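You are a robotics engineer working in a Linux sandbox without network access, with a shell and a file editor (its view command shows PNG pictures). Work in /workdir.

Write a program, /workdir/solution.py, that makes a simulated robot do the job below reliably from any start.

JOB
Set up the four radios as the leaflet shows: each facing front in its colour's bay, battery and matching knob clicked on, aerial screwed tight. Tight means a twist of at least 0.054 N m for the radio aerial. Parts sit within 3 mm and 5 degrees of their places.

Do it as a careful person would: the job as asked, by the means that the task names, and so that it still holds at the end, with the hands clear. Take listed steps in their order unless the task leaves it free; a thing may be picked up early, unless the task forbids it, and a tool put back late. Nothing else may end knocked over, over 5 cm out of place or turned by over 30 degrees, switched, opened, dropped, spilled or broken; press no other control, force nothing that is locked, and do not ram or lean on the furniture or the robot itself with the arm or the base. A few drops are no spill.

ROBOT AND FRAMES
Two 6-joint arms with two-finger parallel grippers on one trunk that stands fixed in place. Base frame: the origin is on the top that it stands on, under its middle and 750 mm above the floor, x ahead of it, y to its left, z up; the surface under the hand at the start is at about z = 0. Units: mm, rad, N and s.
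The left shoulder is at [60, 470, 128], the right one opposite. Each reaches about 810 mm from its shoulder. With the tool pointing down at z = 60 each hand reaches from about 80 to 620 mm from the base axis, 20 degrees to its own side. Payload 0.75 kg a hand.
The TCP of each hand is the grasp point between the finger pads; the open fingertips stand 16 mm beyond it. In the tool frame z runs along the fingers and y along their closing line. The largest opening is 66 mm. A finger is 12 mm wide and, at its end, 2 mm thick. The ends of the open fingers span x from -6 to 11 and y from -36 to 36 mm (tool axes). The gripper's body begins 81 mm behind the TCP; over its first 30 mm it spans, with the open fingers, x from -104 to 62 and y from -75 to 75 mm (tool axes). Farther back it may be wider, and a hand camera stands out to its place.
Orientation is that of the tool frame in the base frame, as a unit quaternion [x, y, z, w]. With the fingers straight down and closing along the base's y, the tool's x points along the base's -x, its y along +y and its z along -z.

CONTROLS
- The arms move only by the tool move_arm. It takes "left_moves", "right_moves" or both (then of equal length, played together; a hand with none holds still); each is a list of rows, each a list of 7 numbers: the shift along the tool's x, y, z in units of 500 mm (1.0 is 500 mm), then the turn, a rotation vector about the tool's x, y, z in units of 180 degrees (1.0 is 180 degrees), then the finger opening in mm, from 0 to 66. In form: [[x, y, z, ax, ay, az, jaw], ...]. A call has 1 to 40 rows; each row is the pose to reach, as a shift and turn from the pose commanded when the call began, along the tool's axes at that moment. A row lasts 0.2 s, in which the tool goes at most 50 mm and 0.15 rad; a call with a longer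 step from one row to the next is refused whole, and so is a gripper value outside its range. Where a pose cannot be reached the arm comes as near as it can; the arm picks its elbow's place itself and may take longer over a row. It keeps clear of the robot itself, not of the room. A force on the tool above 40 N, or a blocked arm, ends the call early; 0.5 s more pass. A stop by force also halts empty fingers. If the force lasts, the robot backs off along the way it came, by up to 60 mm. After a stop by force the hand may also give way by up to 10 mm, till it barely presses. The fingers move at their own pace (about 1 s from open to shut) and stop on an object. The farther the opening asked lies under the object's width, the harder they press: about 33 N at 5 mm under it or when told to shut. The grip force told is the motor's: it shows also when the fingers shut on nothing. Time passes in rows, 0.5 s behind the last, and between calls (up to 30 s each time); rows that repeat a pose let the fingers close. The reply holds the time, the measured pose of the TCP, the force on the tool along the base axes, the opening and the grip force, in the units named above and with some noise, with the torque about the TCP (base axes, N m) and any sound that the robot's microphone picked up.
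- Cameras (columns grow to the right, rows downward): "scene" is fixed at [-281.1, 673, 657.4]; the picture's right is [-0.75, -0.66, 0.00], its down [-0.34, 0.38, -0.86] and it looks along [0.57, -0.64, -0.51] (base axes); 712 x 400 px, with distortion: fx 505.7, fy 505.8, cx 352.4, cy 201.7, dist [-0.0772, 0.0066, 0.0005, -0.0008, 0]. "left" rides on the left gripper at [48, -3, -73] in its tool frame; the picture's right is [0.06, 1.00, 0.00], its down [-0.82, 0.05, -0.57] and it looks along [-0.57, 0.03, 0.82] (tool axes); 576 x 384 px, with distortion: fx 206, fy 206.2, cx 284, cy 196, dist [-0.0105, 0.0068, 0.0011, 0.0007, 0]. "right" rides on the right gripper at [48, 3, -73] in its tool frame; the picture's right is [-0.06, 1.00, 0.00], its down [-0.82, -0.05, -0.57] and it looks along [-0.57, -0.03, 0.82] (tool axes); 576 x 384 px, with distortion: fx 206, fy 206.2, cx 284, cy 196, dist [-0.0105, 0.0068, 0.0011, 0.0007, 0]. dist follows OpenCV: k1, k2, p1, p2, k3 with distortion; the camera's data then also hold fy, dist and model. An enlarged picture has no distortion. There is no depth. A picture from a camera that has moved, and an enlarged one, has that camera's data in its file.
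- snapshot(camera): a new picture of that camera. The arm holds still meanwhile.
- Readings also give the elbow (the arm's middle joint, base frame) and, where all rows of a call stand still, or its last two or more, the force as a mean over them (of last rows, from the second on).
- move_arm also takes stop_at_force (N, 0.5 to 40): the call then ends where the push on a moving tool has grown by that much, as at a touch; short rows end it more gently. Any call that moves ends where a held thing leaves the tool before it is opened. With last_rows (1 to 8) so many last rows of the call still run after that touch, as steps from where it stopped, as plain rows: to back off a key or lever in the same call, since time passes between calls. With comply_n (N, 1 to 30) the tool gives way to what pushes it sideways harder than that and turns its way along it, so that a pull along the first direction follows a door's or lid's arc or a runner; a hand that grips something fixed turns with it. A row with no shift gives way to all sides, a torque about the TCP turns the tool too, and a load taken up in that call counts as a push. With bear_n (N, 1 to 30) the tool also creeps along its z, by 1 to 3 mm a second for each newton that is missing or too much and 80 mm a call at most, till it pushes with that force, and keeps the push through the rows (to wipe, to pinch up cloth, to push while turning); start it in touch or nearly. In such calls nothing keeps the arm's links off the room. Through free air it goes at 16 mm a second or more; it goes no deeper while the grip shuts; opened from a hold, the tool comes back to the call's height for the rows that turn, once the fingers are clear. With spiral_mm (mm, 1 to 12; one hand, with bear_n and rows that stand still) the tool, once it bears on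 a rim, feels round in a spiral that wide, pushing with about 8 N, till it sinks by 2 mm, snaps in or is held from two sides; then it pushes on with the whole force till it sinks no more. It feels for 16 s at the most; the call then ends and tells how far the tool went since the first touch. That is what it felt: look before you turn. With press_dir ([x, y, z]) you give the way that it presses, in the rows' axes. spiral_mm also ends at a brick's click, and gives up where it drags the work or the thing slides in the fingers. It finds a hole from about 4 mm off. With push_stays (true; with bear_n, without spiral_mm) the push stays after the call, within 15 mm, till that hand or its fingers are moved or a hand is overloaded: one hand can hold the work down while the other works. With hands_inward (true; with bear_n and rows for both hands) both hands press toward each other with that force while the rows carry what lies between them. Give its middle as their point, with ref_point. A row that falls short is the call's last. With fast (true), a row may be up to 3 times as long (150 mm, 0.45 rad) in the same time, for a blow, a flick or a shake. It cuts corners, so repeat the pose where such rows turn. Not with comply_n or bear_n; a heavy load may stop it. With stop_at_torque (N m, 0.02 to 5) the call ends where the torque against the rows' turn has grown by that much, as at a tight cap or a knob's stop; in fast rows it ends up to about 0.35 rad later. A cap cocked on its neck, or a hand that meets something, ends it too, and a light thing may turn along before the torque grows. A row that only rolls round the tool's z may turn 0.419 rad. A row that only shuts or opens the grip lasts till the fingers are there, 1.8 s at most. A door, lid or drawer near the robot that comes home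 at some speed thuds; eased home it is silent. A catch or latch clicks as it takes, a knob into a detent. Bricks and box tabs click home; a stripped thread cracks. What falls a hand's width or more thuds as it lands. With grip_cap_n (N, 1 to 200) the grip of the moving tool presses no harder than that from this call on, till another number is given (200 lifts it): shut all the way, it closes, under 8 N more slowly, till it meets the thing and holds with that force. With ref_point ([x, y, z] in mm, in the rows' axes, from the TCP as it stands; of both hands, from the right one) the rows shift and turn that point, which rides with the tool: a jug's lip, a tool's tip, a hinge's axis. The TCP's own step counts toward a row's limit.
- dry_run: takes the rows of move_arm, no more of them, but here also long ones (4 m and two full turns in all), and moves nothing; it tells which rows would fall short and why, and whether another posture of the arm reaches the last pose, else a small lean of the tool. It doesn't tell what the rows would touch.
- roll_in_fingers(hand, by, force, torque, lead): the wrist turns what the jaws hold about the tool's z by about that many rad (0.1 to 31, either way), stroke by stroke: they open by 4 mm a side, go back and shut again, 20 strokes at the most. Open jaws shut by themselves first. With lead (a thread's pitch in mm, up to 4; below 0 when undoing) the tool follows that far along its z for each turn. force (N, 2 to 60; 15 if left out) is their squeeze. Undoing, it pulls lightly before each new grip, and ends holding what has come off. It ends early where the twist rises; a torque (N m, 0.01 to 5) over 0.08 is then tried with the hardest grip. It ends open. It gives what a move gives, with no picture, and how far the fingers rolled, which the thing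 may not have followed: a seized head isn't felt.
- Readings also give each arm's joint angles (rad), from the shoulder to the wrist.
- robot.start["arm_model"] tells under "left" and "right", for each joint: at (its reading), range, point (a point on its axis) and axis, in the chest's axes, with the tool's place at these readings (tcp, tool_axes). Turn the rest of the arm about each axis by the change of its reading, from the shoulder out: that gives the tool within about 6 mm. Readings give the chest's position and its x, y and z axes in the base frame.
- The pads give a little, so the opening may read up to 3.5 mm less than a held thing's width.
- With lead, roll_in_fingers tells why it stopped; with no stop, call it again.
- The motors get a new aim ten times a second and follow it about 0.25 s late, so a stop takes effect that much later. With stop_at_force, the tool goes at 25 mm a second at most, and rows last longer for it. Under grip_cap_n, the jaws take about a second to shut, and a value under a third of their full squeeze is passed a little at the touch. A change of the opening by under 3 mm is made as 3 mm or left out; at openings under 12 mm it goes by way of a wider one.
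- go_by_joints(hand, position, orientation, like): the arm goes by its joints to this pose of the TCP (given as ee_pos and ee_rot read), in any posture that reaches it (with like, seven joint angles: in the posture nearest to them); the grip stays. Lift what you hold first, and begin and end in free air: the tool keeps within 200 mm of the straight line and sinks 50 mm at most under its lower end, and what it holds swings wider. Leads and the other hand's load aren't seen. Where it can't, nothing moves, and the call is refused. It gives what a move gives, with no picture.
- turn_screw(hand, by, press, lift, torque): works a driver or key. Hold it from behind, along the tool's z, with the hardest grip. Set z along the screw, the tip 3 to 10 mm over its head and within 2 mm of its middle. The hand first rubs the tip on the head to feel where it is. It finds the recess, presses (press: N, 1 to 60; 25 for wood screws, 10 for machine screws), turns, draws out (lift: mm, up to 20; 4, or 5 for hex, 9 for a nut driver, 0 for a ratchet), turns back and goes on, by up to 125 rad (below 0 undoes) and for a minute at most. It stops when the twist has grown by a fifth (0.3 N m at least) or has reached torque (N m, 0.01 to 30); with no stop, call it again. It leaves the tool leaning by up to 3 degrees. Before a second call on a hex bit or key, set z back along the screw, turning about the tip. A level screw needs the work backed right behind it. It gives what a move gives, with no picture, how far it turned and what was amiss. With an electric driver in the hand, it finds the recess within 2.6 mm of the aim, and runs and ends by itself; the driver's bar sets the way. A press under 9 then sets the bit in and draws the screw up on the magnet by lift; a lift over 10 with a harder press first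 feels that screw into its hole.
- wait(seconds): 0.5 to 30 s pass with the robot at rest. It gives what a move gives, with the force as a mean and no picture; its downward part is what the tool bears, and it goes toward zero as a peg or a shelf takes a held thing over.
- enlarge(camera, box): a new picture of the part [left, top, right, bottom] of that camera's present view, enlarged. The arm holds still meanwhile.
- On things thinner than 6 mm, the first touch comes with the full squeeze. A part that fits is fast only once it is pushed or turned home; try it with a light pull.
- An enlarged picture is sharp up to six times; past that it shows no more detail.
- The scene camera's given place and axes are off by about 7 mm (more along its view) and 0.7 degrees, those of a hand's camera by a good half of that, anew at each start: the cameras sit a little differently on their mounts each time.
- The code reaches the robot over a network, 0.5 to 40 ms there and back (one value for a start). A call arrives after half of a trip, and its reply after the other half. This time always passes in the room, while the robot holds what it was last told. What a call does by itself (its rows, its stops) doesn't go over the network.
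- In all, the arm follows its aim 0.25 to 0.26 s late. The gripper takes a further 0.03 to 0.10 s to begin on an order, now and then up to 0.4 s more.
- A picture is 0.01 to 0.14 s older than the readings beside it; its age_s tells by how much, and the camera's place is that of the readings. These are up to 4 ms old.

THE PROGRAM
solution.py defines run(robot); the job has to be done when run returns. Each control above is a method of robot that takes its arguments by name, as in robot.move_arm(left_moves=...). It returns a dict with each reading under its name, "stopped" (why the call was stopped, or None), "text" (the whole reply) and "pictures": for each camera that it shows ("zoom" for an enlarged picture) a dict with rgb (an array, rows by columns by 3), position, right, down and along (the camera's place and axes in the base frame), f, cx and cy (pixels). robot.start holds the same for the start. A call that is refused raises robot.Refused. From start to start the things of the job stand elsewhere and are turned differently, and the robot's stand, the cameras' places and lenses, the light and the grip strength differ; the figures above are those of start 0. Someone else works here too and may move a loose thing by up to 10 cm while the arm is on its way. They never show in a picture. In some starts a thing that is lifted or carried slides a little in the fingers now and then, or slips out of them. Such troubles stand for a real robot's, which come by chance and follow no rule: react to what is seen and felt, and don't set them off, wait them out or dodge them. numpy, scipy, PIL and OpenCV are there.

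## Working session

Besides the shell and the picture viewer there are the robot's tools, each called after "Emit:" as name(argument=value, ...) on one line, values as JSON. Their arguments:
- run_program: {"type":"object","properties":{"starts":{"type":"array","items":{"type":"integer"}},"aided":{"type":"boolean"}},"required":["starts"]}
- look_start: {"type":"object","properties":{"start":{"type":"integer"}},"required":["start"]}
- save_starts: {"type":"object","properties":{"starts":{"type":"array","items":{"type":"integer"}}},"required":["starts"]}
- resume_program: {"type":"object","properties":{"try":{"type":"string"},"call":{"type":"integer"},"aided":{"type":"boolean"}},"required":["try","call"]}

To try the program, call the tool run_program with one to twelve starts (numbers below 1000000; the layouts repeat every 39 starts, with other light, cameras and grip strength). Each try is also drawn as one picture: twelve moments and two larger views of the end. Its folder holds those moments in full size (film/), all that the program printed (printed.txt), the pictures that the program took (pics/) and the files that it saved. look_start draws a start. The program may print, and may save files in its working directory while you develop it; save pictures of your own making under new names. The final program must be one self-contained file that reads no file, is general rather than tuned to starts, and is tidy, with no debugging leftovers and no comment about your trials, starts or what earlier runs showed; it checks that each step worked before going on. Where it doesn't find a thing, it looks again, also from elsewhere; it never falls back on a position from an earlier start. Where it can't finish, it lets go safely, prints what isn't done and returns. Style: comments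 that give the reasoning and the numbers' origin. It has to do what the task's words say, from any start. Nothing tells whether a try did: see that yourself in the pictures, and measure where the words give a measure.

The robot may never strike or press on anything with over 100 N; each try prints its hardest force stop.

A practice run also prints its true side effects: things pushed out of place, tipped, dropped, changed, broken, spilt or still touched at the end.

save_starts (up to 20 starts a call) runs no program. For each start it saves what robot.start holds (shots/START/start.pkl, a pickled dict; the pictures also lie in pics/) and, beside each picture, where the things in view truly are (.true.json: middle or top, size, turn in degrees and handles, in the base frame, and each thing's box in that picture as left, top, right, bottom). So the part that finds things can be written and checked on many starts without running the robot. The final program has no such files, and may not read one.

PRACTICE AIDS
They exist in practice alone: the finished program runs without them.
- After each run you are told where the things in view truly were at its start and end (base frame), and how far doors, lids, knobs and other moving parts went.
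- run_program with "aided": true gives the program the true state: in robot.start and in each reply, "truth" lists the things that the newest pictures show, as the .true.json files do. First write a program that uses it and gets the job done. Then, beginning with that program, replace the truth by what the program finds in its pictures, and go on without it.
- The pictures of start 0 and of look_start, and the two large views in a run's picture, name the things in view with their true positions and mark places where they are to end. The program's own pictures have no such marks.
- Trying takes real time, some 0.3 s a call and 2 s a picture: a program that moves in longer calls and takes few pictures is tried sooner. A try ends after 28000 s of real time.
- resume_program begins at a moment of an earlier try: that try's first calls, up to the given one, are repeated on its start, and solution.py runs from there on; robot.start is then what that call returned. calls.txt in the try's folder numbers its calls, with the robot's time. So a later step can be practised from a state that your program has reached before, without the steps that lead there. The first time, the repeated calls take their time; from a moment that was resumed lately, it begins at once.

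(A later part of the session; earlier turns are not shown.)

```bash
cd /workdir; wc -l src/*.py; cat src/a_base.py src/b_arm.py
```

```text
   104 src/a_base.py
   294 src/b_arm.py
   182 src/c_shapes.py
   475 src/d_vision.py
   929 src/e_job.py
  1984 total
"""Sets up four radios in their charger: radios, batteries, knobs, aerials, in the leaflet's order.

The arms' readings are off by degrees and the fits leave about a millimetre of room, so everything
rests on the hand cameras: models of the parts are fitted to the edges in the pictures, first to
calibrate each arm, then from close by before every grasp and every insertion.
Units are mm, rad and N unless a name or comment says degrees. Poses are 4 x 4 matrices.
"""
import itertools
import math

import cv2
import numpy as np
from scipy.optimize import least_squares, nnls
from scipy.spatial.transform import Rotation

DEG = math.pi / 180
X, Y, Z = np.eye(3)


class Trouble(Exception):
    """A step did not work; the text says which."""


class Lost(Trouble):
    """A part is not where it was thought to be."""

    def __init__(self, part):
        super().__init__(f'the {part} is not where it was')
        self.part = part


# ---------------------------------------------------------------- poses

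def pose(rotation=None, position=(0, 0, 0)):
    T = np.eye(4)
    T[:3, 3] = position
    if rotation is not None:
        T[:3, :3] = rotation
    return T


def turn(vector):
    return cv2.Rodrigues(np.asarray(vector, float))[0]


def shift(x=0.0, y=0.0, z=0.0):
    return pose(None, (x, y, z))


def upright(x, y, z, yaw):
    return pose(turn(Z * yaw), (x, y, z))


def inverse(T):
    return pose(T[:3, :3].T, -T[:3, :3].T @ T[:3, 3])


def apply(T, points):
    return np.asarray(points, float) @ T[:3, :3].T + T[:3, 3]


def from_twist(v):
    return pose(turn(v[3:]), v[:3])


def to_twist(T):
    return np.r_[T[:3, 3], Rotation.from_matrix(T[:3, :3]).as_rotvec()]


def yaw_of(T):
    return math.atan2(T[1, 0], T[0, 0])


def tilt_of(T):
    return math.acos(min(1.0, T[2, 2]))


def unit(v):
    return v / np.maximum(np.linalg.norm(v, axis=-1, keepdims=True), 1e-9)


def wrap(angle):
    return (angle + math.pi) % (2 * math.pi) - math.pi


def lattice(radius, step, first=X, second=Y):
    line = np.arange(-radius, radius + 0.01, step)
    return np.array([a * first + b * second for a in line for b in line])


def axes_pose(axes, position):
    """Pose from three rounded axes, made orthonormal again."""
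    u, _, v = np.linalg.svd(np.transpose(axes))
    return pose(u @ v, position)


def camera_pose(picture):
    return axes_pose([picture['right'], picture['down'], picture['along']], picture['position'])


def hand_down(position, yaw):
    """Tool pose with the fingers straight down and the camera on the side that yaw points to."""
    return pose(turn(Z * yaw) @ np.diag([1.0, -1.0, -1.0]), position)


# ---------------------------------------------------------------- one arm

JOINTS = [0, 1, 3, 4, 5, 6]     # the third of the seven readings is no joint
WRIST = 200.0                   # from the wrist's centre to the TCP (arm model)
STRETCH = 600.0                 # shoulder to wrist: 606 when straight, less a margin
ELBOW_CRANK = 0.197             # the elbow's reading when the arm is straight (arm model)
BENDS = (25 * DEG, 118 * DEG)   # of the wrist: straight it is singular, and its stop is at 126 degrees
ROLL_LIMIT = 164 * DEG          # the robot allows the last joint 170 degrees each way
FINGERTIP = 16.0
PAD_X = 2.6                     # the middle of the pads lies this far along the tool's x
# Friction holds a joint until its command leads by about this much. These are three quarters of
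# the measured leads, so that making up for them errs on the short side.
PLAY = np.array([0.17, 0.80, 0.50, 0.18, 0.28, 0.20]) * DEG
STIFFNESS = np.array([120, 120, 120, 50, 55, 13]) * 1000.0      # N mm/rad, measured by pushing on the table


class Chain:
    """The nominal kinematics given in robot.start."""

    def __init__(self, start, side):
        model, chest = start['arm_model'][side], np.array(start['chest position'])
        # The left arm is the right one's mirror image; its joints are counted the other way to treat both alike.
        self.sense = np.array([-1, 1, 1, -1, 1, -1]) if side == 'left' else np.ones(6)
        self.at = self.angles(model['at'])
        self.points = np.array(model['point'])[JOINTS] + chest
        self.axes = unit(np.array(model['axis'])[JOINTS]) * self.sense[:, None]
        self.tool = axes_pose(model['tool_axes'], model['tcp'] + chest)
        self.shoulder = self.points[1]

    def angles(self, readings):
        return np.array(readings)[JOINTS] * self.sense

    def forward(self, q):
        """The tool's pose, and each joint's axis and a point on it."""
        T, axes, points = np.eye(4), [], []
        for axis, point, angle in zip(self.axes, self.points, q - self.at):
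            axes.append(T[:3, :3] @ axis)
            points.append(apply(T, point))
            R = turn(axis * angle)
            T = T @ pose(R, point - R @ point)
        return T @ self.tool, np.array(axes), np.array(points)

    def solve(self, goal, q):
        """Joint angles for a pose, by Newton's method from q."""
        for _ in range(40):
            T, axes, points = self.forward(q)
            spin = to_twist(goal @ inverse(T))[3:]
            error = np.r_[goal[:3, 3] - T[:3, 3], WRIST * spin]
            if np.abs(error).max() < 2e-3:
                break
            J = np.r_[np.cross(axes, T[:3, 3] - points).T, WRIST * axes.T]
            step = np.linalg.solve(J.T @ J + np.eye(6), J.T @ error)
            q = q + step / max(1.0, np.abs(step).max() / 0.4)
        return q

    def overhang(self, q):
        """How far the hand hangs out from the shoulder and elbow (m): their load goes with it."""
        T, axes, points = self.forward(q)
        return np.array([axes[j] @ np.cross(T[:3, 3] - points[j], -Z) if j in (1, 2) else 0.0
                         for j in range(6)]) / 1000


class Arm:
    """Moves one hand to true poses, given a calibration of its readings."""

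    # The calibration: joint offsets, shift and turn of the arm's foot, shift and turn of the camera
    # on its mount, sag of shoulder and elbow per metre of overhang. SPREAD is what to expect of each.
    SPREAD = np.r_[[2.5 * DEG] * 6, [6.0] * 3, [0.7 * DEG] * 3, [4.0] * 3, [0.5 * DEG] * 3, [1.5 * DEG] * 2]

    def __init__(self, robot, side):
        self.robot, self.side = robot, side
        self.sign = 1 if side == 'left' else -1
        self.chain = Chain(robot.start, side)
        self.cal = np.zeros(len(self.SPREAD))
        self.clicked = False
        self.take_readings(robot.start)
        self.mount = inverse(self.read) @ camera_pose(robot.start['pictures'][side])
        self.jaw = 66.0
        self.held = None
        self.white = None           # the table's colour in this camera
        self.mount_misfit = None    # how well a pose of the camera explains the fingers' edges
        self.forget_command()

    def take_readings(self, reply):
        side = self.side
        self.read = pose(Rotation.from_quat(reply[side + '_ee_rot']).as_matrix(), reply[side + '_ee_pos'])
        # The pose is read more finely than the joints, so their angles are worked out from it.
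        self.q = self.chain.solve(self.read, self.chain.angles(reply[side + '_joint angles']))
        self.force = np.array(reply[side + '_wrist_force'])
        self.width = reply[side + '_gripper_width']
        self.reply = reply
        self.clicked |= 'snap' in reply['text'] or 'click' in reply['text']

    def forget_command(self):
        """Rows count from the commanded pose, which is never told; after a stop it is near the tool."""
        self.aim, self.aim_q, self.play = self.read.copy(), self.q.copy(), np.zeros(6)

    def offsets(self, q, cal):
        return cal[:6] + np.r_[0, cal[18:20], 0, 0, 0] * self.chain.overhang(q)

    def foot(self, cal):
        return shift(*self.chain.shoulder) @ from_twist(cal[6:12]) @ shift(*-self.chain.shoulder)

    def tool_at(self, q, cal=None):
        cal = self.cal if cal is None else cal
        return self.foot(cal) @ self.chain.forward(q + self.offsets(q, cal))[0]

    def eye(self, cal=None):
        """The camera's true pose in the tool frame."""
        return self.mount @ from_twist((self.cal if cal is None else cal)[12:18])

    @property
    def tool(self):
        return self.tool_at(self.q)

    def joints_for(self, goal, near=None):
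        """Readings at which the tool is truly at goal: near given ones, else elbow up, wrist unwound."""
        if near is None:
            out = goal[:3, 3] - WRIST * goal[:3, 2] - self.chain.shoulder
            bearing = math.atan2(out[1], out[0])
            bend = math.acos(min(np.linalg.norm(out) / 606, 0.995))
            shoulder = math.acos(unit(out)[2]) - bend - ELBOW_CRANK
            elbow = 2 * bend + ELBOW_CRANK
            seed = np.array([bearing, shoulder, elbow, 0.0, math.pi - shoulder - elbow,
                             wrap(bearing - yaw_of(goal) + math.pi)])
        else:
            seed = near + self.offsets(near, self.cal)
        true = self.chain.solve(inverse(self.foot(self.cal)) @ goal, seed)
        q = true - self.offsets(true - self.offsets(true, self.cal), self.cal)
        if near is None:
            q[5] = wrap(q[5])
        return q

    def stretch(self, goal):
        return np.linalg.norm(apply(goal, -WRIST * Z) - apply(self.foot(self.cal), self.chain.shoulder))

    def bend(self, goal):
        """About the angle between forearm and fingers. Upper arm and forearm are of nearly one length."""
        out = apply(goal, -WRIST * Z) - apply(self.foot(self.cal), self.chain.shoulder)
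        forearm = turn(unit(np.cross(Z, out)) * math.acos(min(np.linalg.norm(out) / 606, 1))) @ unit(out)
        return math.acos(np.clip(forearm @ goal[:3, 2], -1, 1))

    def reaches(self, goal):
        """Can the hand take this pose, however it is tilted, with every joint well within its range?"""
        if not (130 < self.stretch(goal) < STRETCH and BENDS[0] < self.bend(goal) < BENDS[1]):
            return False
        q = self.joints_for(goal)
        return abs(q[3]) < 100 * DEG and q[4] > 0 and abs(q[5]) < ROLL_LIMIT

    def roll_at(self, goal):
        """About what the last joint reads at a pose with the fingers down."""
        out = goal[:3, 3] - apply(self.foot(self.cal), self.chain.shoulder)
        return wrap(math.atan2(out[1], out[0]) - yaw_of(goal) + math.pi - self.cal[5])

    def tip(self):
        """The end of the fingers or the foot of what they hold, in the tool frame."""
        if self.held is None:
            return FINGERTIP * Z
        return self.held.in_hand[:3, 3]

    def leaned(self, goal):
        """The pose itself, or, if that is beyond the arm, leaned outward about its tip just enough."""
        tip = apply(goal, self.tip())
        axis = unit(np.cross(tip - self.chain.shoulder, Z))
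        step = shift(*tip) @ pose(turn(axis * 0.25 * DEG)) @ shift(*-tip)
        for _ in range(200):
            if self.stretch(goal) <= STRETCH and self.bend(goal) <= BENDS[1]:
                break
            goal = step @ goal
        return goal

    def send(self, aims, **options):
        """Plays commanded poses as rows. False if the robot ended the call early."""
        for first in range(0, len(aims), 40):
            part = aims[first:first + 40]
            twists = [to_twist(inverse(self.aim) @ T) for T in part]
            rows = [[float(v) for v in (*t[:3] / 500, *t[3:] / math.pi, self.jaw)] for t in twists]
            self.take_readings(self.robot.move_arm(**{self.side + '_moves': rows}, **options))
            if self.reply['stopped'] or 'out of reach' in self.reply['text']:
                self.forget_command()
                return False
            self.aim = part[-1]
            self.aim_q = self.chain.solve(self.aim, self.q)
        return True

    def command(self, path):
        """Plays a list of commanded joint angles, in rows of 48 mm and 0.145 rad at most."""
        aims, last = [], self.aim
        for q in path:
            aim = self.chain.forward(q)[0]
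            step = to_twist(inverse(last) @ aim)
            count = math.ceil(max(np.linalg.norm(step[:3]) / 48, np.linalg.norm(step[3:]) / 0.145, 0.5))
            aims += [last @ from_twist(step * (k + 1) / count) for k in range(count)]
            last = aim
        return self.send(aims)

    def follow(self, path, least=0.05 * DEG):
        """Leads the joints through a list of readings. A joint that turns back is first taken across
        its play, or the joints would set off one after the other and the tool would swerve."""
        lead = self.aim_q - self.q - self.play * PLAY
        wanted, commands = self.q.copy(), []
        for q in path:
            moves = np.abs(q - wanted) > least
            self.play = np.where(moves, np.sign(q - wanted), self.play)
            wanted = np.where(moves, q, wanted)
            commands.append(wanted + lead + self.play * PLAY)
        return self.command(commands)

    def move(self, goal, pace=35.0):
        """Straight to a true pose, at pace mm a row, easing in and out."""
        goal, here = self.leaned(goal), self.tool
        end = self.joints_for(goal)
        end[5] = np.clip(end[5], -ROLL_LIMIT - 3 * DEG, ROLL_LIMIT + 3 * DEG)
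        way = goal[:3, 3] - here[:3, 3]
        angle = max(abs(end[5] - self.q[5]), np.linalg.norm(to_twist(inverse(here) @ goal)[3:]))
        count = math.ceil(1.3 * max(np.linalg.norm(way) / pace, angle / 0.13, 0.5))
        path, q = [], self.q
        for s in np.arange(1, count) / count:
            s -= 0.5 * math.sin(2 * math.pi * s) / (2 * math.pi)
            T = self.tool_at(self.q + s * (end - self.q))
            q = self.joints_for(self.leaned(pose(T[:3, :3], here[:3, 3] + s * way)), q)
            path.append(q)
        return self.follow(path + [end])

    def miss(self, goal):
        """What the tip lacks of its place at the tool pose goal: shift and turn along the base axes."""
        here = self.tool
        return np.r_[apply(goal, self.tip()) - apply(here, self.tip()), to_twist(goal @ inverse(here))[3:]]

    def nudge(self, goal):
        """One small step toward goal. A joint goes on in its last direction exactly but turns back
        only roughly, so turning back has to earn its cost."""
        within = np.array([0.45, 0.45, 2.0, 0.6 * DEG, 0.6 * DEG, 0.6 * DEG])    # errors that count alike
        _, axes, points = self.chain.forward(self.q)
        J = np.r_[np.cross(axes, apply(self.read, self.tip()) - points).T, axes.T] / within[:, None]
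        error, best = self.miss(goal) / within, None
        for back in itertools.product((False, True), repeat=6):
            signs = np.where(self.play < 0, -1, 1) * np.where(back, -1, 1)
            sizes, rest = nnls(np.r_[J * signs, np.eye(6) / DEG * 0.5], np.r_[error, np.zeros(6)])
            cost = rest ** 2 + np.dot(back, [1, 1, 3, 1, 3, 0.5])
            if best is None or cost < best[0]:
                best = cost, sizes * signs
        return self.follow([self.q + best[1]], least=0.01 * DEG)

    def glide(self, goal, touch=math.inf):
        """Sinks to goal in steps of 3 mm, steering on the way: joints that keep moving hold a line far
        better than joints that are corrected from rest. Ends early once the tool bears touch N more."""
        height, free = -self.miss(goal)[2], self.force[2]
        for above in np.linspace(height, 0, max(1, round(height / 3)) + 1)[1:]:
            if not self.nudge(self.leaned(shift(z=above) @ goal)) or self.force[2] - free > touch:
                break

    def leads(self, force):
        """By how much the joints' commands have to lead for the tip to push straight down with that force.
        A command that only lay deeper would make the soft joints push outward too."""
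        _, axes, points = self.chain.forward(self.q)
        return np.cross(axes, apply(self.read, self.tip()) - points) @ -Z * force / STIFFNESS

    def ease(self):
        """Takes back a push that is left in the command, or the hand would drop when it lets go."""
        if self.force[2] > 4:
            self.command([self.aim_q - self.leads(self.force[2] - 2)])

    def push(self, goal, force):
        """Pushes down toward goal, harder by steps, until something clicks or bears force N."""
        lead, load, height = self.aim_q - self.q - self.play * PLAY, 0.0, math.inf
        for _ in range(30):
            done = self.clicked     # the click comes a millimetre or two before the end
            before, height = height, -self.miss(goal)[2]
            load += 3.0 if before - height < 1 else 0.0
            q = self.joints_for(self.leaned(shift(z=height - 2) @ goal), self.q)
            if not self.command([q + lead + self.leads(load)]):
                return
            if done or self.force[2] > force or load > 1.5 * force:
                break
        self.play[:] = 0
        self.command([self.q + lead])

    def press(self, force, seconds=2.4, **options):
        """Creeps along the tool's z until it pushes with that force."""
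        self.send([self.aim] * round(seconds / 0.2), bear_n=force, **options)
        self.forget_command()

    def roll(self, angle, step=0.4, **options):
        """Turns the last joint alone, by step a row, so that the hand keeps its place. Gives how far it got."""
        before, count = self.q[5], math.ceil(abs(angle) / step)
        self.play[5] = np.sign(angle)
        self.send([self.aim @ pose(turn(Z * angle * (k + 1) / count)) for k in range(count)], **options)
        return self.q[5] - before

    def grip(self, opening):
        self.jaw = float(opening)
        self.send([self.aim] * 2)
```

```bash
cd /workdir; cat src/e_job.py
```

```text
# ---------------------------------------------------------------- the job

class Fit:
    """How a kind of part is held and where it belongs on the part that carries it."""

    def __init__(self, centre, off_axis, closing, width, opening, seat, entry, sunk):
        self.centre = np.array(centre, float)   # where the TCP goes, in the part's frame
        self.off_axis = off_axis                # that point's place along the tool's x
        self.closing = closing                  # tool yaws that put the pads on its faces; None if round
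        self.width, self.opening = width, opening
        self.seat = seat
        self.entry = entry                      # height over the seat at which it first meets its carrier
        self.sunk = sunk                        # and below which it stands by itself and may be let go

    def grasp(self, yaw):
        return hand_down(self.centre, yaw) @ shift(x=-self.off_axis)

    def fills(self, opening):
        """Is this what shut fingers read on the part? The pads give by up to 3.5 mm."""
        return self.width - 5 < opening < self.width + 2


FITS = {
    # By the tower's front and back, clear of the button on its side.
    'radio': Fit((0, TOWER_Y, 88), PAD_X, (0, math.pi), 21.5, 36, None, CHARGER_TOP - BAY_FLOOR, 3),
    # By its narrow sides, which stay free when it is home.
    'battery': Fit((0, 0, 88), PAD_X, (math.pi / 2, -math.pi / 2), 52, 63, shift(0, 12.0, 6.0), 36, 20),
    # The fingertips end 3.5 mm over its foot.
    'knob': Fit((0, 0, 19.5), PAD_X, None, 16.5, 28, shift(*SHAFT, TOWER_TOP), SHAFT_TOP - TOWER_TOP, 4.5),
    # Near the wrist's axis, for rolling, and with the fingertips higher than the knob beside it.
    'aerial': Fit((0, 0, 36), 1.0, None, 14, 26, shift(*STUD, TOWER_TOP), STUD_TOP - TOWER_TOP, 4.8),
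}


# N m: well over the 0.054 asked for, and under the 0.14 at which the fingers slip on the aerial.
TIGHTEN = 0.08
SLACK = 12.0            # beyond STRETCH, a lean of up to 3 degrees still reaches
THREAD = 6 * math.pi    # the aerial seats after three turns


LEANS = 7 * DEG         # a part that is tilted farther is not taken from straight above

# The hand behind its fingers, in the tool frame: the rail, the camera, the block opposite it, the wrist.
HAND = np.array([(x, y, z) for x in (-24, 24) for y in np.linspace(-75, 75, 11) for z in (-81, -111)]
                + [(x, y, z) for x, z in ((36, -76), (50, -65), (63, -79)) for y in (-12, 12)]
                + [(x, y, z) for x, z in ((-58, -108), (-80, -106), (-104, -105), (-108, -130)) for y in (-24, 0, 24)]
                + [(x, y, z) for x in (-35, 35) for y in (-35, 35) for z in (-150, -190, -230)], float)


def finger_points(opening):
    corners = finger_corners(opening)
    finger = np.concatenate([corners[:4] + f * (corners[4:] - corners[:4]) for f in np.linspace(0, 1, 9)])
    return np.r_[finger, finger * (1, -1, 1)]


class Hold:
    """A way to take a part that does not stand: grasp is the tool's pose in the part's frame."""

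    def __init__(self, arm, grasp, width, opening, gap=0.0, merit=0.0):
        self.arm, self.grasp, self.width, self.opening = arm, grasp, width, opening
        self.gap, self.merit = gap, merit


class Job:
    def __init__(self, robot):
        self.robot = robot
        self.arms = [Arm(robot, 'right'), Arm(robot, 'left')]
        self.charger = Part('charger', CHARGER)
        self.parts = []         # everything whose place is known
        self.fixtures = [Part('robot', ROBOT, T=np.eye(4)),
                         Part('leaflet', LEAFLET, T=pose(turn(30 * DEG * Y), TABLE[1, 0] * X))]
        self.active = None      # the one arm that may be away from its resting place

    # ---- looking

    def snapshot(self, arm):
        return View(arm, self.robot.snapshot(camera=arm.side)['pictures'][arm.side])

    def enlarge(self, arm, box):
        return View(arm, self.robot.enlarge(camera=arm.side, box=[int(v) for v in box])['pictures']['zoom'])

    def zoom(self, arm, points, margin):
        """An enlarged picture that takes in these points and margin mm around them."""
        lens = self.robot.start['pictures'][arm.side]
        size = np.array(lens['rgb'].shape[1::-1])
        seen = apply(inverse(arm.tool @ arm.eye()), points)
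        depth = np.maximum(seen[:, 2:], 20)
        pixels = (lens['cx'], lens['cy']) + lens['f'] * seen[:, :2] / depth
        low, high = (pixels - lens['f'] * margin / depth).min(0), (pixels + lens['f'] * margin / depth).max(0)
        half = size / 2 * np.clip(np.max((high - low) / size), 1 / 6, 1)
        middle = np.clip((low + high) / 2, half, size - half)
        return self.enlarge(arm, np.r_[middle - half, middle + half])

    def view_pose(self, arm, target, distance, yaw, pitch=0.0, roll=0.0):
        """Tool pose that puts target into the band of the picture above the fingers."""
        R = hand_down(target, yaw)[:3, :3] @ turn((roll, pitch, 0))
        sight = turn(-6 * DEG * Y) @ Z
        return pose(R, target - R @ (arm.mount[:3, 3] + distance * sight))

    def look_from(self, arm, T):
        self.travel(arm, T)
        return self.snapshot(arm)

    def check_standing(self, arm, part):
        """Measures a part from where the hand is now. False if it is not about where it was."""
        view = self.zoom(arm, apply(part.T, part.shape.edges[:, :3]), 12)
        yaws = (0,) if part.shape.is_round else (0, -5, 5, -10, 10)
        score, T = max((scan([view], part, part.T @ upright(0, 0, 0, yaw * DEG), lattice(12, 1), self.parts)
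                        for yaw in yaws), key=lambda hit: hit[0])
        sighting = Sighting(view, part, T, spread(3, 1.2, 0.3, 4), self.parts)
        # Of a fitted part, which cannot have gone far, a strip may be all that shows.
        if sighting.support < 0.6 or (score < 0.45 and part.home is None):
            return False
        part.T = sighting.T
        return True

    def check_charger(self, arm, x):
        """Measures the charger around the place x on its long axis."""
        view = self.snapshot(arm)
        sighting = Sighting(view, self.charger, self.charger.T, spread(3, 1.2, 0.3, 1), self.parts, (4, 3, 2, 1, 1))
        if sighting.support < 0.55:
            return False
        view = self.zoom(arm, apply(sighting.T, [(x + dx, y, CHARGER_TOP) for dx in (-60, 60) for y in (-50, 50)]), 5)
        close = Sighting(view, self.charger, sighting.T, spread(1, 0.7, 0.2, 0.3), self.parts, (1.5, 1, 0.7, 0.7))
        self.charger.T = close.T if close.support > 0.55 else sighting.T
        return True

    def check_held(self, arm):
        """Measures how the part sits in the fingers. It can only have slid or swung between the pads."""
        part = arm.held
        if arm.width < 5:
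            raise self.dropped(arm)
        # One picture tells a knob's distance only to 2 mm, so its height is mostly kept.
        doubt = spread(2, 0.3, 0.7, 3) if part.name == 'knob' else spread(2, 2, 3, 3)
        swings = (0,) if part.name == 'knob' else (0, -7, 7, -14, 14)
        moves = [pose(turn(swing * DEG * Y), (0, 0, slide)) for swing in swings for slide in range(-6, 28, 3)]
        for _ in range(3):
            view = self.zoom(arm, apply(arm.tool @ part.in_hand, part.shape.edges[:, :3]), 6)
            best = kept = Sighting(view, part, view.tool @ part.in_hand, doubt, self.parts)

            def merit(sighting):
                """A pose far from the last has to fit much better: with half of the part hidden, many fit a little."""
                return sighting.support - (0.25 if np.linalg.norm(sighting.T[:3, 3] - kept.T[:3, 3]) > 4 else 0.05)

            if kept.support < (0.9 if part.name == 'aerial' else 0.75):
                other = max((Sighting(view, part, view.tool @ move @ part.in_hand, doubt, self.parts)
                             for move in moves + [shift(x=-2.5), shift(x=2.5)]), key=merit)
                best = other if merit(other) > kept.support else kept
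            part.in_hand = inverse(view.tool) @ best.T
            if best is kept:
                break
        if best.support < 0.4:
            raise Trouble(f'the {part} cannot be made out in the fingers')

    def dropped(self, arm):
        part = arm.held
        self.hand_off(arm)
        return Lost(part)

    # ---- survey

    def survey_charger(self, arm):
        """Finds the charger and calibrates the arm on it. Gives the sightings."""
        sightings = []

        def sight(view):
            guess = charger_from_labels(view)
            if guess is None and len(sightings) >= 3:
                guess = self.charger.T
            if guess is not None:
                sighting = Sighting(view, self.charger, guess, spread(10, 10, 4, 4), reaches=(5, 4, 3, 2, 1, 1))
                if sighting.support > 0.6:
                    sightings.append(sighting)
                    if self.charger.T is None:
                        self.charger.T = upright(*sighting.T[:2, 3], 0, yaw_of(sighting.T))
                        self.parts.append(self.charger)
                    calibrate(arm, sightings, [self.charger] if arm is self.arms[0] else [])

        for x, y, yaw in ((255, 150, 180), (170, 150, 180), (340, 150, 180), (250, 60, 90), (250, 60, -90)):
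            view = self.look_from(arm, self.view_pose(arm, (x, arm.sign * y, CHARGER_TOP), 340, yaw * DEG))
            if arm.mount_misfit is None:
                fingers = []
                for opening in (24, 66):
                    arm.grip(opening)
                    fingers.append(self.enlarge(arm, (200, 100, 380, 220)))
                calibrate_mount(arm, fingers)
                view.update()
            sight(view)
            if sightings:
                break
        else:
            raise Trouble('the charger was not found')
        # Views along it, from both sides, across it and leaning, so that every joint takes several angles.
        for along, distance, yaw, pitch, roll in ((40, 250, 0, 0, 0), (20, 270, 0, -18, 0), (20, 260, 0, 12, -15),
                                                  (80, 240, 90, 0, 0), (60, 240, 180, 0, 0), (30, 270, 180, 10, 15)):
            middle, axis = apply(self.charger.T, (0, -8, CHARGER_TOP)), self.charger.T[:3, 0]
            target = middle + along * axis * np.sign(axis @ (arm.chain.shoulder - middle))
            yaw = yaw_of(self.charger.T) + (90 + yaw) * DEG
            sight(self.look_from(arm, self.view_pose(arm, target, distance, yaw, pitch * DEG, roll * DEG)))
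        if len(sightings) < 4:
            raise Trouble(f'the {arm.side} arm could not be calibrated')
        return sightings

    @staticmethod
    def room(points, things):
        """The least gap between the points and those of the things that are not in a hand."""
        return min(thing.shape.distance(apply(inverse(thing.T), points)).min() for thing in things if thing.in_hand is None)

    def is_free(self, part, T, gap=4):
        """Could the part be at T without being inside another?"""
        axis = apply(T, np.outer(np.linspace(4, part.shape.height, 6), Z))
        return self.room(axis, [other for other in self.parts if other is not part and other.name != 'board']) > gap

    def level_at(self, points):
        """The height of the table, a board or the charger under each point."""
        points = np.atleast_2d(points)
        levels = np.zeros(len(points))
        for part in self.parts:
            if part.name in ('board', 'charger'):
                under = part.shape.distance(apply(inverse(part.T), np.c_[points[:, :2], levels * 0 + 4])) < 0
                levels[under] = part.shape.height
        return levels

    def on_board(self, views, part, board):
        """Free places on a board where the part may stand in these views, with their scores, best first."""
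        spots = likely_spots(views, part, ground_grid(board.T[:2, 3], 135, BOARD_TOP), 8)
        spots = [spot for spot in spots if self.is_free(part, shift(*spot))][:5 if part.shape.is_round else 3]
        return [hit for hit in search(views, part, spots, self.parts) if self.is_free(part, hit[1])]

    def in_holders(self, views, T):
        """The aerials and batteries that a board at T would hold, each with its best places."""
        found = []
        for x, (name, shape, offset) in itertools.product(RING_X, HOLDERS):
            part = Part(name, shape, T=T @ shift(x + offset[0], RING_Y + offset[1], BOARD_TOP))
            part.buried = HOLDER_HEIGHT
            if self.is_free(part, part.T):
                found.append((part, search(views, part, [part.T[:3, 3]], self.parts, [yaw_of(part.T) / DEG])))
        return found

    def survey_board(self, arm, sightings):
        """Finds the board on this arm's side and the parts on it, and calibrates the arm on them as well."""
        views, found, board = [], [], Part('board', BOARD)

        def add(part, hits):
            # A knob is so small that a corner of the radio of its colour scores nearly 0.5 too.
            if hits and hits[0][0] > (0.6 if part.name == 'knob' else 0.45):
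                part.T = hits[0][1]
                found.append(part)
                self.parts.append(part)

        for stations in (((215, 310, 180), (340, 310, 180), (290, 240, 90), (290, 380, 90)),
                         ((180, 220, 150), (380, 220, 210), (180, 400, 210), (380, 400, 150))):
            views += [self.look_from(arm, self.view_pose(arm, (x, arm.sign * y, 40), 310, arm.sign * yaw * DEG))
                      for x, y, yaw in stations]
            if board.T is None:
                T = board_outline(views, (280, arm.sign * 310))
                if T is None:
                    continue
                board.T = max((T, T @ upright(0, 0, 0, math.pi)),
                              key=lambda T: sum(hits[0][0] for _, hits in self.in_holders(views, T)))
                self.parts.append(board)
                self.fixtures.append(Part('holders', SOCKETS, T=board.T))
            for part, hits in self.in_holders(views, board.T):
                add(part, hits)
            for part in self.missing():
                if part.colour:
                    add(part, self.on_board(views, part, board))
            for reaches in ((4, 3, 2, 1.5), (2, 1.5, 1)):
                more = [Sighting(view, part, part.T, spread(3, 2, 0.7, 3), self.parts, reaches)
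                        for view in views for part in found]
                movable = found + ([self.charger] if arm is self.arms[0] else [])
                calibrate(arm, sightings + [s for s in more if s.support > 0.6], movable)
            if len(found) >= 8:
                break

    def missing(self):
        """Those of the sixteen parts whose place is not known."""
        parts = []
        for name, shape in (('radio', RADIO), ('battery', BATTERY), ('knob', KNOB), ('aerial', AERIAL)):
            known = [part.colour for part in self.parts if part.name == name]
            if shape.tint is None:
                parts += [Part(name, shape, colour) for colour in COLOURS if colour not in known]
< truncated lines 284-602 >
...uch=6)
        if part.shape.is_round and apply(T, finger_points(0))[:, 2].min() < self.level_at(part.middle)[0] + 4:
            self.feel_down(arm)     # the fingertips have to be on the ground to get below its middle
            arm.ease()
        arm.grip(0)
        if not hold.width - 6 < arm.width < hold.width + 3:
            self.withdraw(arm, part.middle[2] + 30)
            raise Lost(part)
        self.take_up(arm, part, hold.grasp)
        self.move(arm, shift(z=25) @ arm.tool, 6)
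        self.check_held(arm)
        self.travel(arm, shift(z=22) @ self.holding_at(arm, goal))
        self.check_held(arm)
        self.move(arm, shift(z=14) @ self.holding_at(arm, goal), 8)
        self.set_down(arm, goal)

    # ---- fitting

    def check_carrier(self, arm, part, carrier):
        """Measures the place where the part belongs."""
        if carrier is self.charger or not self.check_standing(arm, carrier):
            # A radio that the held battery hides is taken to be where its bay is.
            if not self.check_charger(arm, BAY_X[COLOURS.index(carrier.colour or part.colour)]):
                raise Lost(self.charger)
            carrier = self.charger
        self.settle(carrier)

    def settle(self, carrier):
        """What is fitted to a part goes where that part goes."""
        for part in self.parts:
            if part.home is carrier:
                part.T = self.seat_of(part, carrier)
                self.settle(part)

    def front_yaw(self, arm, carrier, tool_pose):
        """A tool yaw with the camera before the radio, as near to square as the wrist allows."""
        yaws = [yaw_of(carrier.T) + angle * DEG for angle in (-90, -110, -70, -130, -50)]
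        return next(yaw for yaw in yaws if abs(arm.roll_at(tool_pose(yaw))) < ROLL_LIMIT)

    def insert(self, arm, part, carrier):
        """Sets the held part into or onto its carrier, so far that it stands by itself."""
        fit, yaw = FITS[part.name], None
        if part.shape.is_round:
            yaw = self.front_yaw(arm, carrier, lambda yaw: self.holding_at(arm, self.seat_of(part, carrier), yaw))

        def over(height, back=0.0):
            return shift(z=height) @ self.holding_at(arm, self.seat_of(part, carrier) @ shift(y=back), yaw)

        def measure():
            self.check_held(arm)
            self.check_carrier(arm, part, carrier)

        def offset():
            x, y, z = apply(inverse(self.seat_of(part, carrier)) @ arm.tool, arm.tip())
            return math.hypot(x, y), z

        if part.name == 'battery':
            # It passes the tower with only 2 mm to spare, so it comes down a little behind its place.
            self.travel(arm, over(TOWER_TOP + 6, 6))
            measure()
            self.move(arm, over(fit.entry + 20, 4), 12)
        else:
            self.travel(arm, over(fit.entry + 20))
        measure()
        entered = False
        for spiral in (2, 2, 3, 3, 4, 4):
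            if not entered:
                arm.glide(over(fit.entry + 9))
                measure()
                arm.glide(over(fit.entry - 5), touch=5)
            # The arm meets the hole about every other time; from the rim it has to feel for it.
            if entered or offset()[1] > fit.entry - 2.2:
                arm.press(6, 0.6, spiral_mm=spiral)
            if offset()[1] > fit.sunk - 1:
                arm.press(6)
            measure()
            aside, height = offset()
            entered = aside < min(12, 0.6 * fit.width) and height < fit.entry - 1.7
            if entered and height < fit.sunk:
                return
            if not entered:
                self.move(arm, shift(z=fit.entry + 17 - height) @ arm.tool, 8)
        raise Trouble(f'the {part} did not go into the {carrier}')

    def click_home(self, arm, part):
        """Presses a battery or knob home with the closed fingertips, in which a held one would slide.
        Both snap in at 10 to 14 N."""
        top = apply(part.T, part.shape.height * Z)

        def on_top(yaw):
            return hand_down(top + FINGERTIP * Z, yaw) @ shift(x=-PAD_X)

        T = on_top(self.front_yaw(arm, part.home, on_top))
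        self.travel(arm, shift(z=FITS[part.name].sunk + 12) @ T)
        arm.grip(0)
        for force in (22, 26, 30):
            arm.glide(shift(z=-1) @ T, touch=5)
            arm.push(T, force)
            self.move(arm, shift(z=15) @ arm.tool, 10)
            if arm.clicked:
                return self.move(arm, shift(z=15) @ arm.tool, 10)
        raise Trouble(f'the {part} did not click on the {part.home}')

    def centre_on(self, arm, part):
        """Puts the open fingers squarely around a standing aerial: off the wrist's axis it would be swung
        about and roll out of the narrow pads, and lower down the fingertips would meet the knob."""
        if not self.check_standing(arm, part):
            raise Lost(part)
        goal = shift(z=1) @ self.levelled(part.T) @ FITS['aerial'].grasp(yaw_of(arm.tool) - yaw_of(part.T))
        for _ in range(4):
            miss = arm.miss(goal)
            if math.hypot(*miss[:2]) < 1.0 and abs(miss[2]) < 3.5:
                break
            arm.nudge(arm.leaned(goal))

    def screw(self, arm, part):
        """Stroke by stroke, until the twist stops the wrist and a fresh grip gets no farther."""
        stopped, level = False, arm.tool[2, 3]
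        for _ in range(14):
            if FITS['aerial'].fills(arm.width):
                angle = arm.roll(ROLL_LIMIT - arm.q[5], 0.3 if part.turned < THREAD / 2 else 0.15,
                                 stop_at_torque=TIGHTEN)
                part.turned += angle
                before, stopped = stopped, 'torque' in (arm.reply['stopped'] or '') and FITS['aerial'].fills(arm.width)
                if before and stopped and angle < 0.5:
                    break
            arm.ease()
            arm.grip(22)        # 4 mm a side: the fingertips pass between the aerial and the knob
            if arm.q[5] > ROLL_LIMIT - 1:
                if arm.tool[2, 3] < level - 3.5:
                    self.move(arm, shift(z=level - arm.tool[2, 3]) @ arm.tool)
                arm.roll(-ROLL_LIMIT - arm.q[5])
            self.centre_on(arm, part)
            arm.grip(0)
        else:
            raise Trouble(f'the aerial of the {part.home} does not get tight')
        if part.turned < THREAD - math.pi:
            raise Trouble(f'the aerial of the {part.home} jams in its thread')

    def fit_on(self, arm, part, carrier):
        arm.clicked = False
        self.insert(arm, part, carrier)
        snaps = part.name in ('battery', 'knob')
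        if snaps:
            # A battery let go half way would lean and jam. The pads hold to about 20 N.
            yaw = yaw_of(arm.tool) if part.shape.is_round else None
            arm.push(self.holding_at(arm, self.seat_of(part, carrier), yaw), 20)
        top = apply(arm.tool @ part.in_hand, part.shape.height * Z)[2]
        self.hand_off(arm)
        part.home = carrier
        self.settle(carrier)
        if part.name == 'aerial':
            self.screw(arm, part)
        self.withdraw(arm, top)
        part.is_done = arm.clicked if snaps else self.check_standing(arm, part)

    def secure(self, part):
        """Makes a part fast that is on its carrier already, after making sure that it is there."""
        arm = min(self.arms, key=lambda arm: arm.stretch(hand_down(part.middle, 0)) - 60 * (arm is self.active))

        def holding(yaw):
            return self.levelled(part.T) @ FITS[part.name].grasp(yaw - yaw_of(part.T))

        yaw = self.front_yaw(arm, part if part.name == 'radio' else part.home, holding)
        arm.jaw = 66.0
        self.travel(arm, shift(z=60) @ holding(yaw))
        self.check_carrier(arm, part, part.home)
        if not self.check_standing(arm, part):
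            part.home = None
            raise Lost(part)
        if part.name == 'aerial':
            arm.grip(22)
            self.move(arm, shift(z=9) @ holding(yaw), 10)
            self.centre_on(arm, part)
            arm.grip(0)
            self.screw(arm, part)
            self.withdraw(arm, part.T[2, 3] + AERIAL.height)
        elif part.name != 'radio':
            self.click_home(arm, part)
        part.is_done = True

    # ---- planning

    def others(self, part):
        return [thing for thing in self.parts + self.fixtures if thing is not part]

    def free_spots(self, part, arm=None):
        """Places on the table with room around the part, those best for that arm, or for both, first."""
        spots = []
        for x, y in itertools.product(range(100, 401, 15), range(-315, 316, 15)):
            room = self.room([(x, y, 5)], self.others(part)) - (12 if part.shape.is_round else 35)
            far = max(one.stretch(shift(x, y) @ FITS[part.name].grasp(0)) for one in ([arm] if arm else self.arms))
            if room > 8:
                spots.append((min(room, 60) - 0.3 * max(0, far - (420 if arm else 540)), x, y))
        return [(x, y) for _, x, y in sorted(spots, reverse=True)]

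    def plan(self, part, seat):
        """Arm, grasp and goal for the part's next move: its seat if one arm can carry it there, else a
        place on the table from which one can."""
        for slack in (0.0, SLACK):
            ways = self.grasps(part, part.T, seat, slack)
            if ways:
                return *ways[0][1:], seat
            for x, y in self.free_spots(part)[:40]:
                best = None
                for yaw in (0,) if part.shape.is_round else range(0, 360, 45):
                    spot = upright(x, y, 0, yaw * DEG)
                    there, on = self.grasps(part, part.T, spot, slack - 5), self.grasps(part, spot, seat, slack - 5)
                    if there and on and on[0][0] > -3 and (best is None or there[0][0] + on[0][0] > best[0]):
                        best = there[0][0] + on[0][0], *there[0][1:], spot
                if best:
                    return best[1:]
        raise Trouble(f'the {part} is out of reach')

    def effort(self, part, carrier):
        """How far the nearer arm has to stretch to bring the part to that carrier."""
        tools = [T @ FITS[part.name].grasp(0) for T in (part.T, self.seat_of(part, carrier))]
        far = min(max(arm.stretch(tool) for tool in tools) for arm in self.arms)
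        return far ** 2 * (1 if far < STRETCH - 2 else 4)

    def advance(self, part, carrier):
        """Makes the next move that the part needs."""
        if part.home is not None:
            return self.secure(part)
        if tilt_of(part.T) > LEANS:
            return self.turn_up(part)
        seat = self.seat_of(part, carrier)
        arm, grasp, goal = self.plan(part, seat)
        if self.pick(arm, part, grasp):
            if goal is seat:
                self.fit_on(arm, part, carrier)
            else:
                self.put_aside(arm, goal)

    def free_hand(self):
        """After a mishap: sets down what the hand still holds, or opens it, and takes it up."""
        arm = self.active
        if arm.held is not None:
            part = arm.held
            self.rise(arm)
            self.check_held(arm)
            hold = Hold(arm, inverse(part.in_hand), arm.width, arm.width + 14)
            flats = [part.shape.resting(turn(hold.grasp[:3, 1] * side * DEG)) for side in (90, -90)]
            goal = next((T for attitude in [np.eye(4)] + flats for T in self.placing(part, hold, attitude)), None)
            if goal is None:
                raise Trouble(f'there is no room to put the {part} down')
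            self.travel(arm, shift(z=14) @ self.holding_at(arm, goal))
            self.set_down(arm, goal)
        else:
            self.withdraw(arm, arm.tool[2, 3] + 15)

    def install(self, part, carrier):
        """Goes on until the part is fast in its place. After a mishap the hand is freed first, and what
        is lost is looked for."""
        mishaps, lost, busy = [], None, False
        for _ in range(16):
            try:
                if lost is self.charger:
                    self.find_charger()
                    lost = None
                if busy:
                    self.free_hand()
                    busy = False
                if lost is not None and lost.home is None:
                    self.find(lost)
                lost = None
                self.advance(part, carrier)
                if part.is_done:
                    return
            except (Trouble, self.robot.Refused) as mishap:
                mishaps.append(str(mishap))
                lost, busy = getattr(mishap, 'part', lost), True
                if len(mishaps) > 5 or 'not found' in mishaps[-1]:
                    break
        self.free_hand()
        raise Trouble(mishaps[-1] if mishaps else f'the {part} could not be fitted')

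    def pairs(self, name):
        """Which part of this kind goes on which carrier."""
        parts = [part for part in self.parts if part.name == name]
        radios = [part for part in self.parts if part.name == 'radio' and part.is_done]
        if name == 'radio':
            return [(part, self.charger) for part in parts]
        if name == 'knob':
            return [(part, radio) for part in parts for radio in radios if radio.colour == part.colour]
        count = min(len(parts), len(radios))
        return min((list(zip(some, order)) for some in itertools.combinations(parts, count)
                    for order in itertools.permutations(radios, count)),
                   key=lambda pairs: sum(self.effort(*pair) for pair in pairs))

    def work(self):
        for arm in self.arms:
            self.rest(arm)
        for arm in self.arms:
            self.survey_board(arm, self.survey_charger(arm))
        for part in self.missing():
            try:
                self.find(part)
                self.parts.append(part)
            except Trouble as trouble:
                print(trouble)
        for name in FITS:
            for part, carrier in self.pairs(name):
                try:
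                    self.install(part, carrier)
                except Trouble as trouble:
                    print(trouble)
                    if self.active.held is not None:
                        raise

    def run(self):
        try:
            self.work()
        except (Trouble, self.robot.Refused) as trouble:
            print(trouble)
        try:
            if self.active is not None:
                self.rest(self.active)
        except (Trouble, self.robot.Refused) as trouble:
            print(trouble)
        done = {(part.name, part.colour or part.home.colour) for part in self.parts if part.is_done}
        left = [f'{colour} radio' + ('' if name == 'radio' else f"'s {name}")
                for name in FITS for colour in COLOURS if (name, colour) not in done]
        print('Not done: ' + ', '.join(left) if left else 'All four radios are set up.')


def run(robot):
    Job(robot).run()
```

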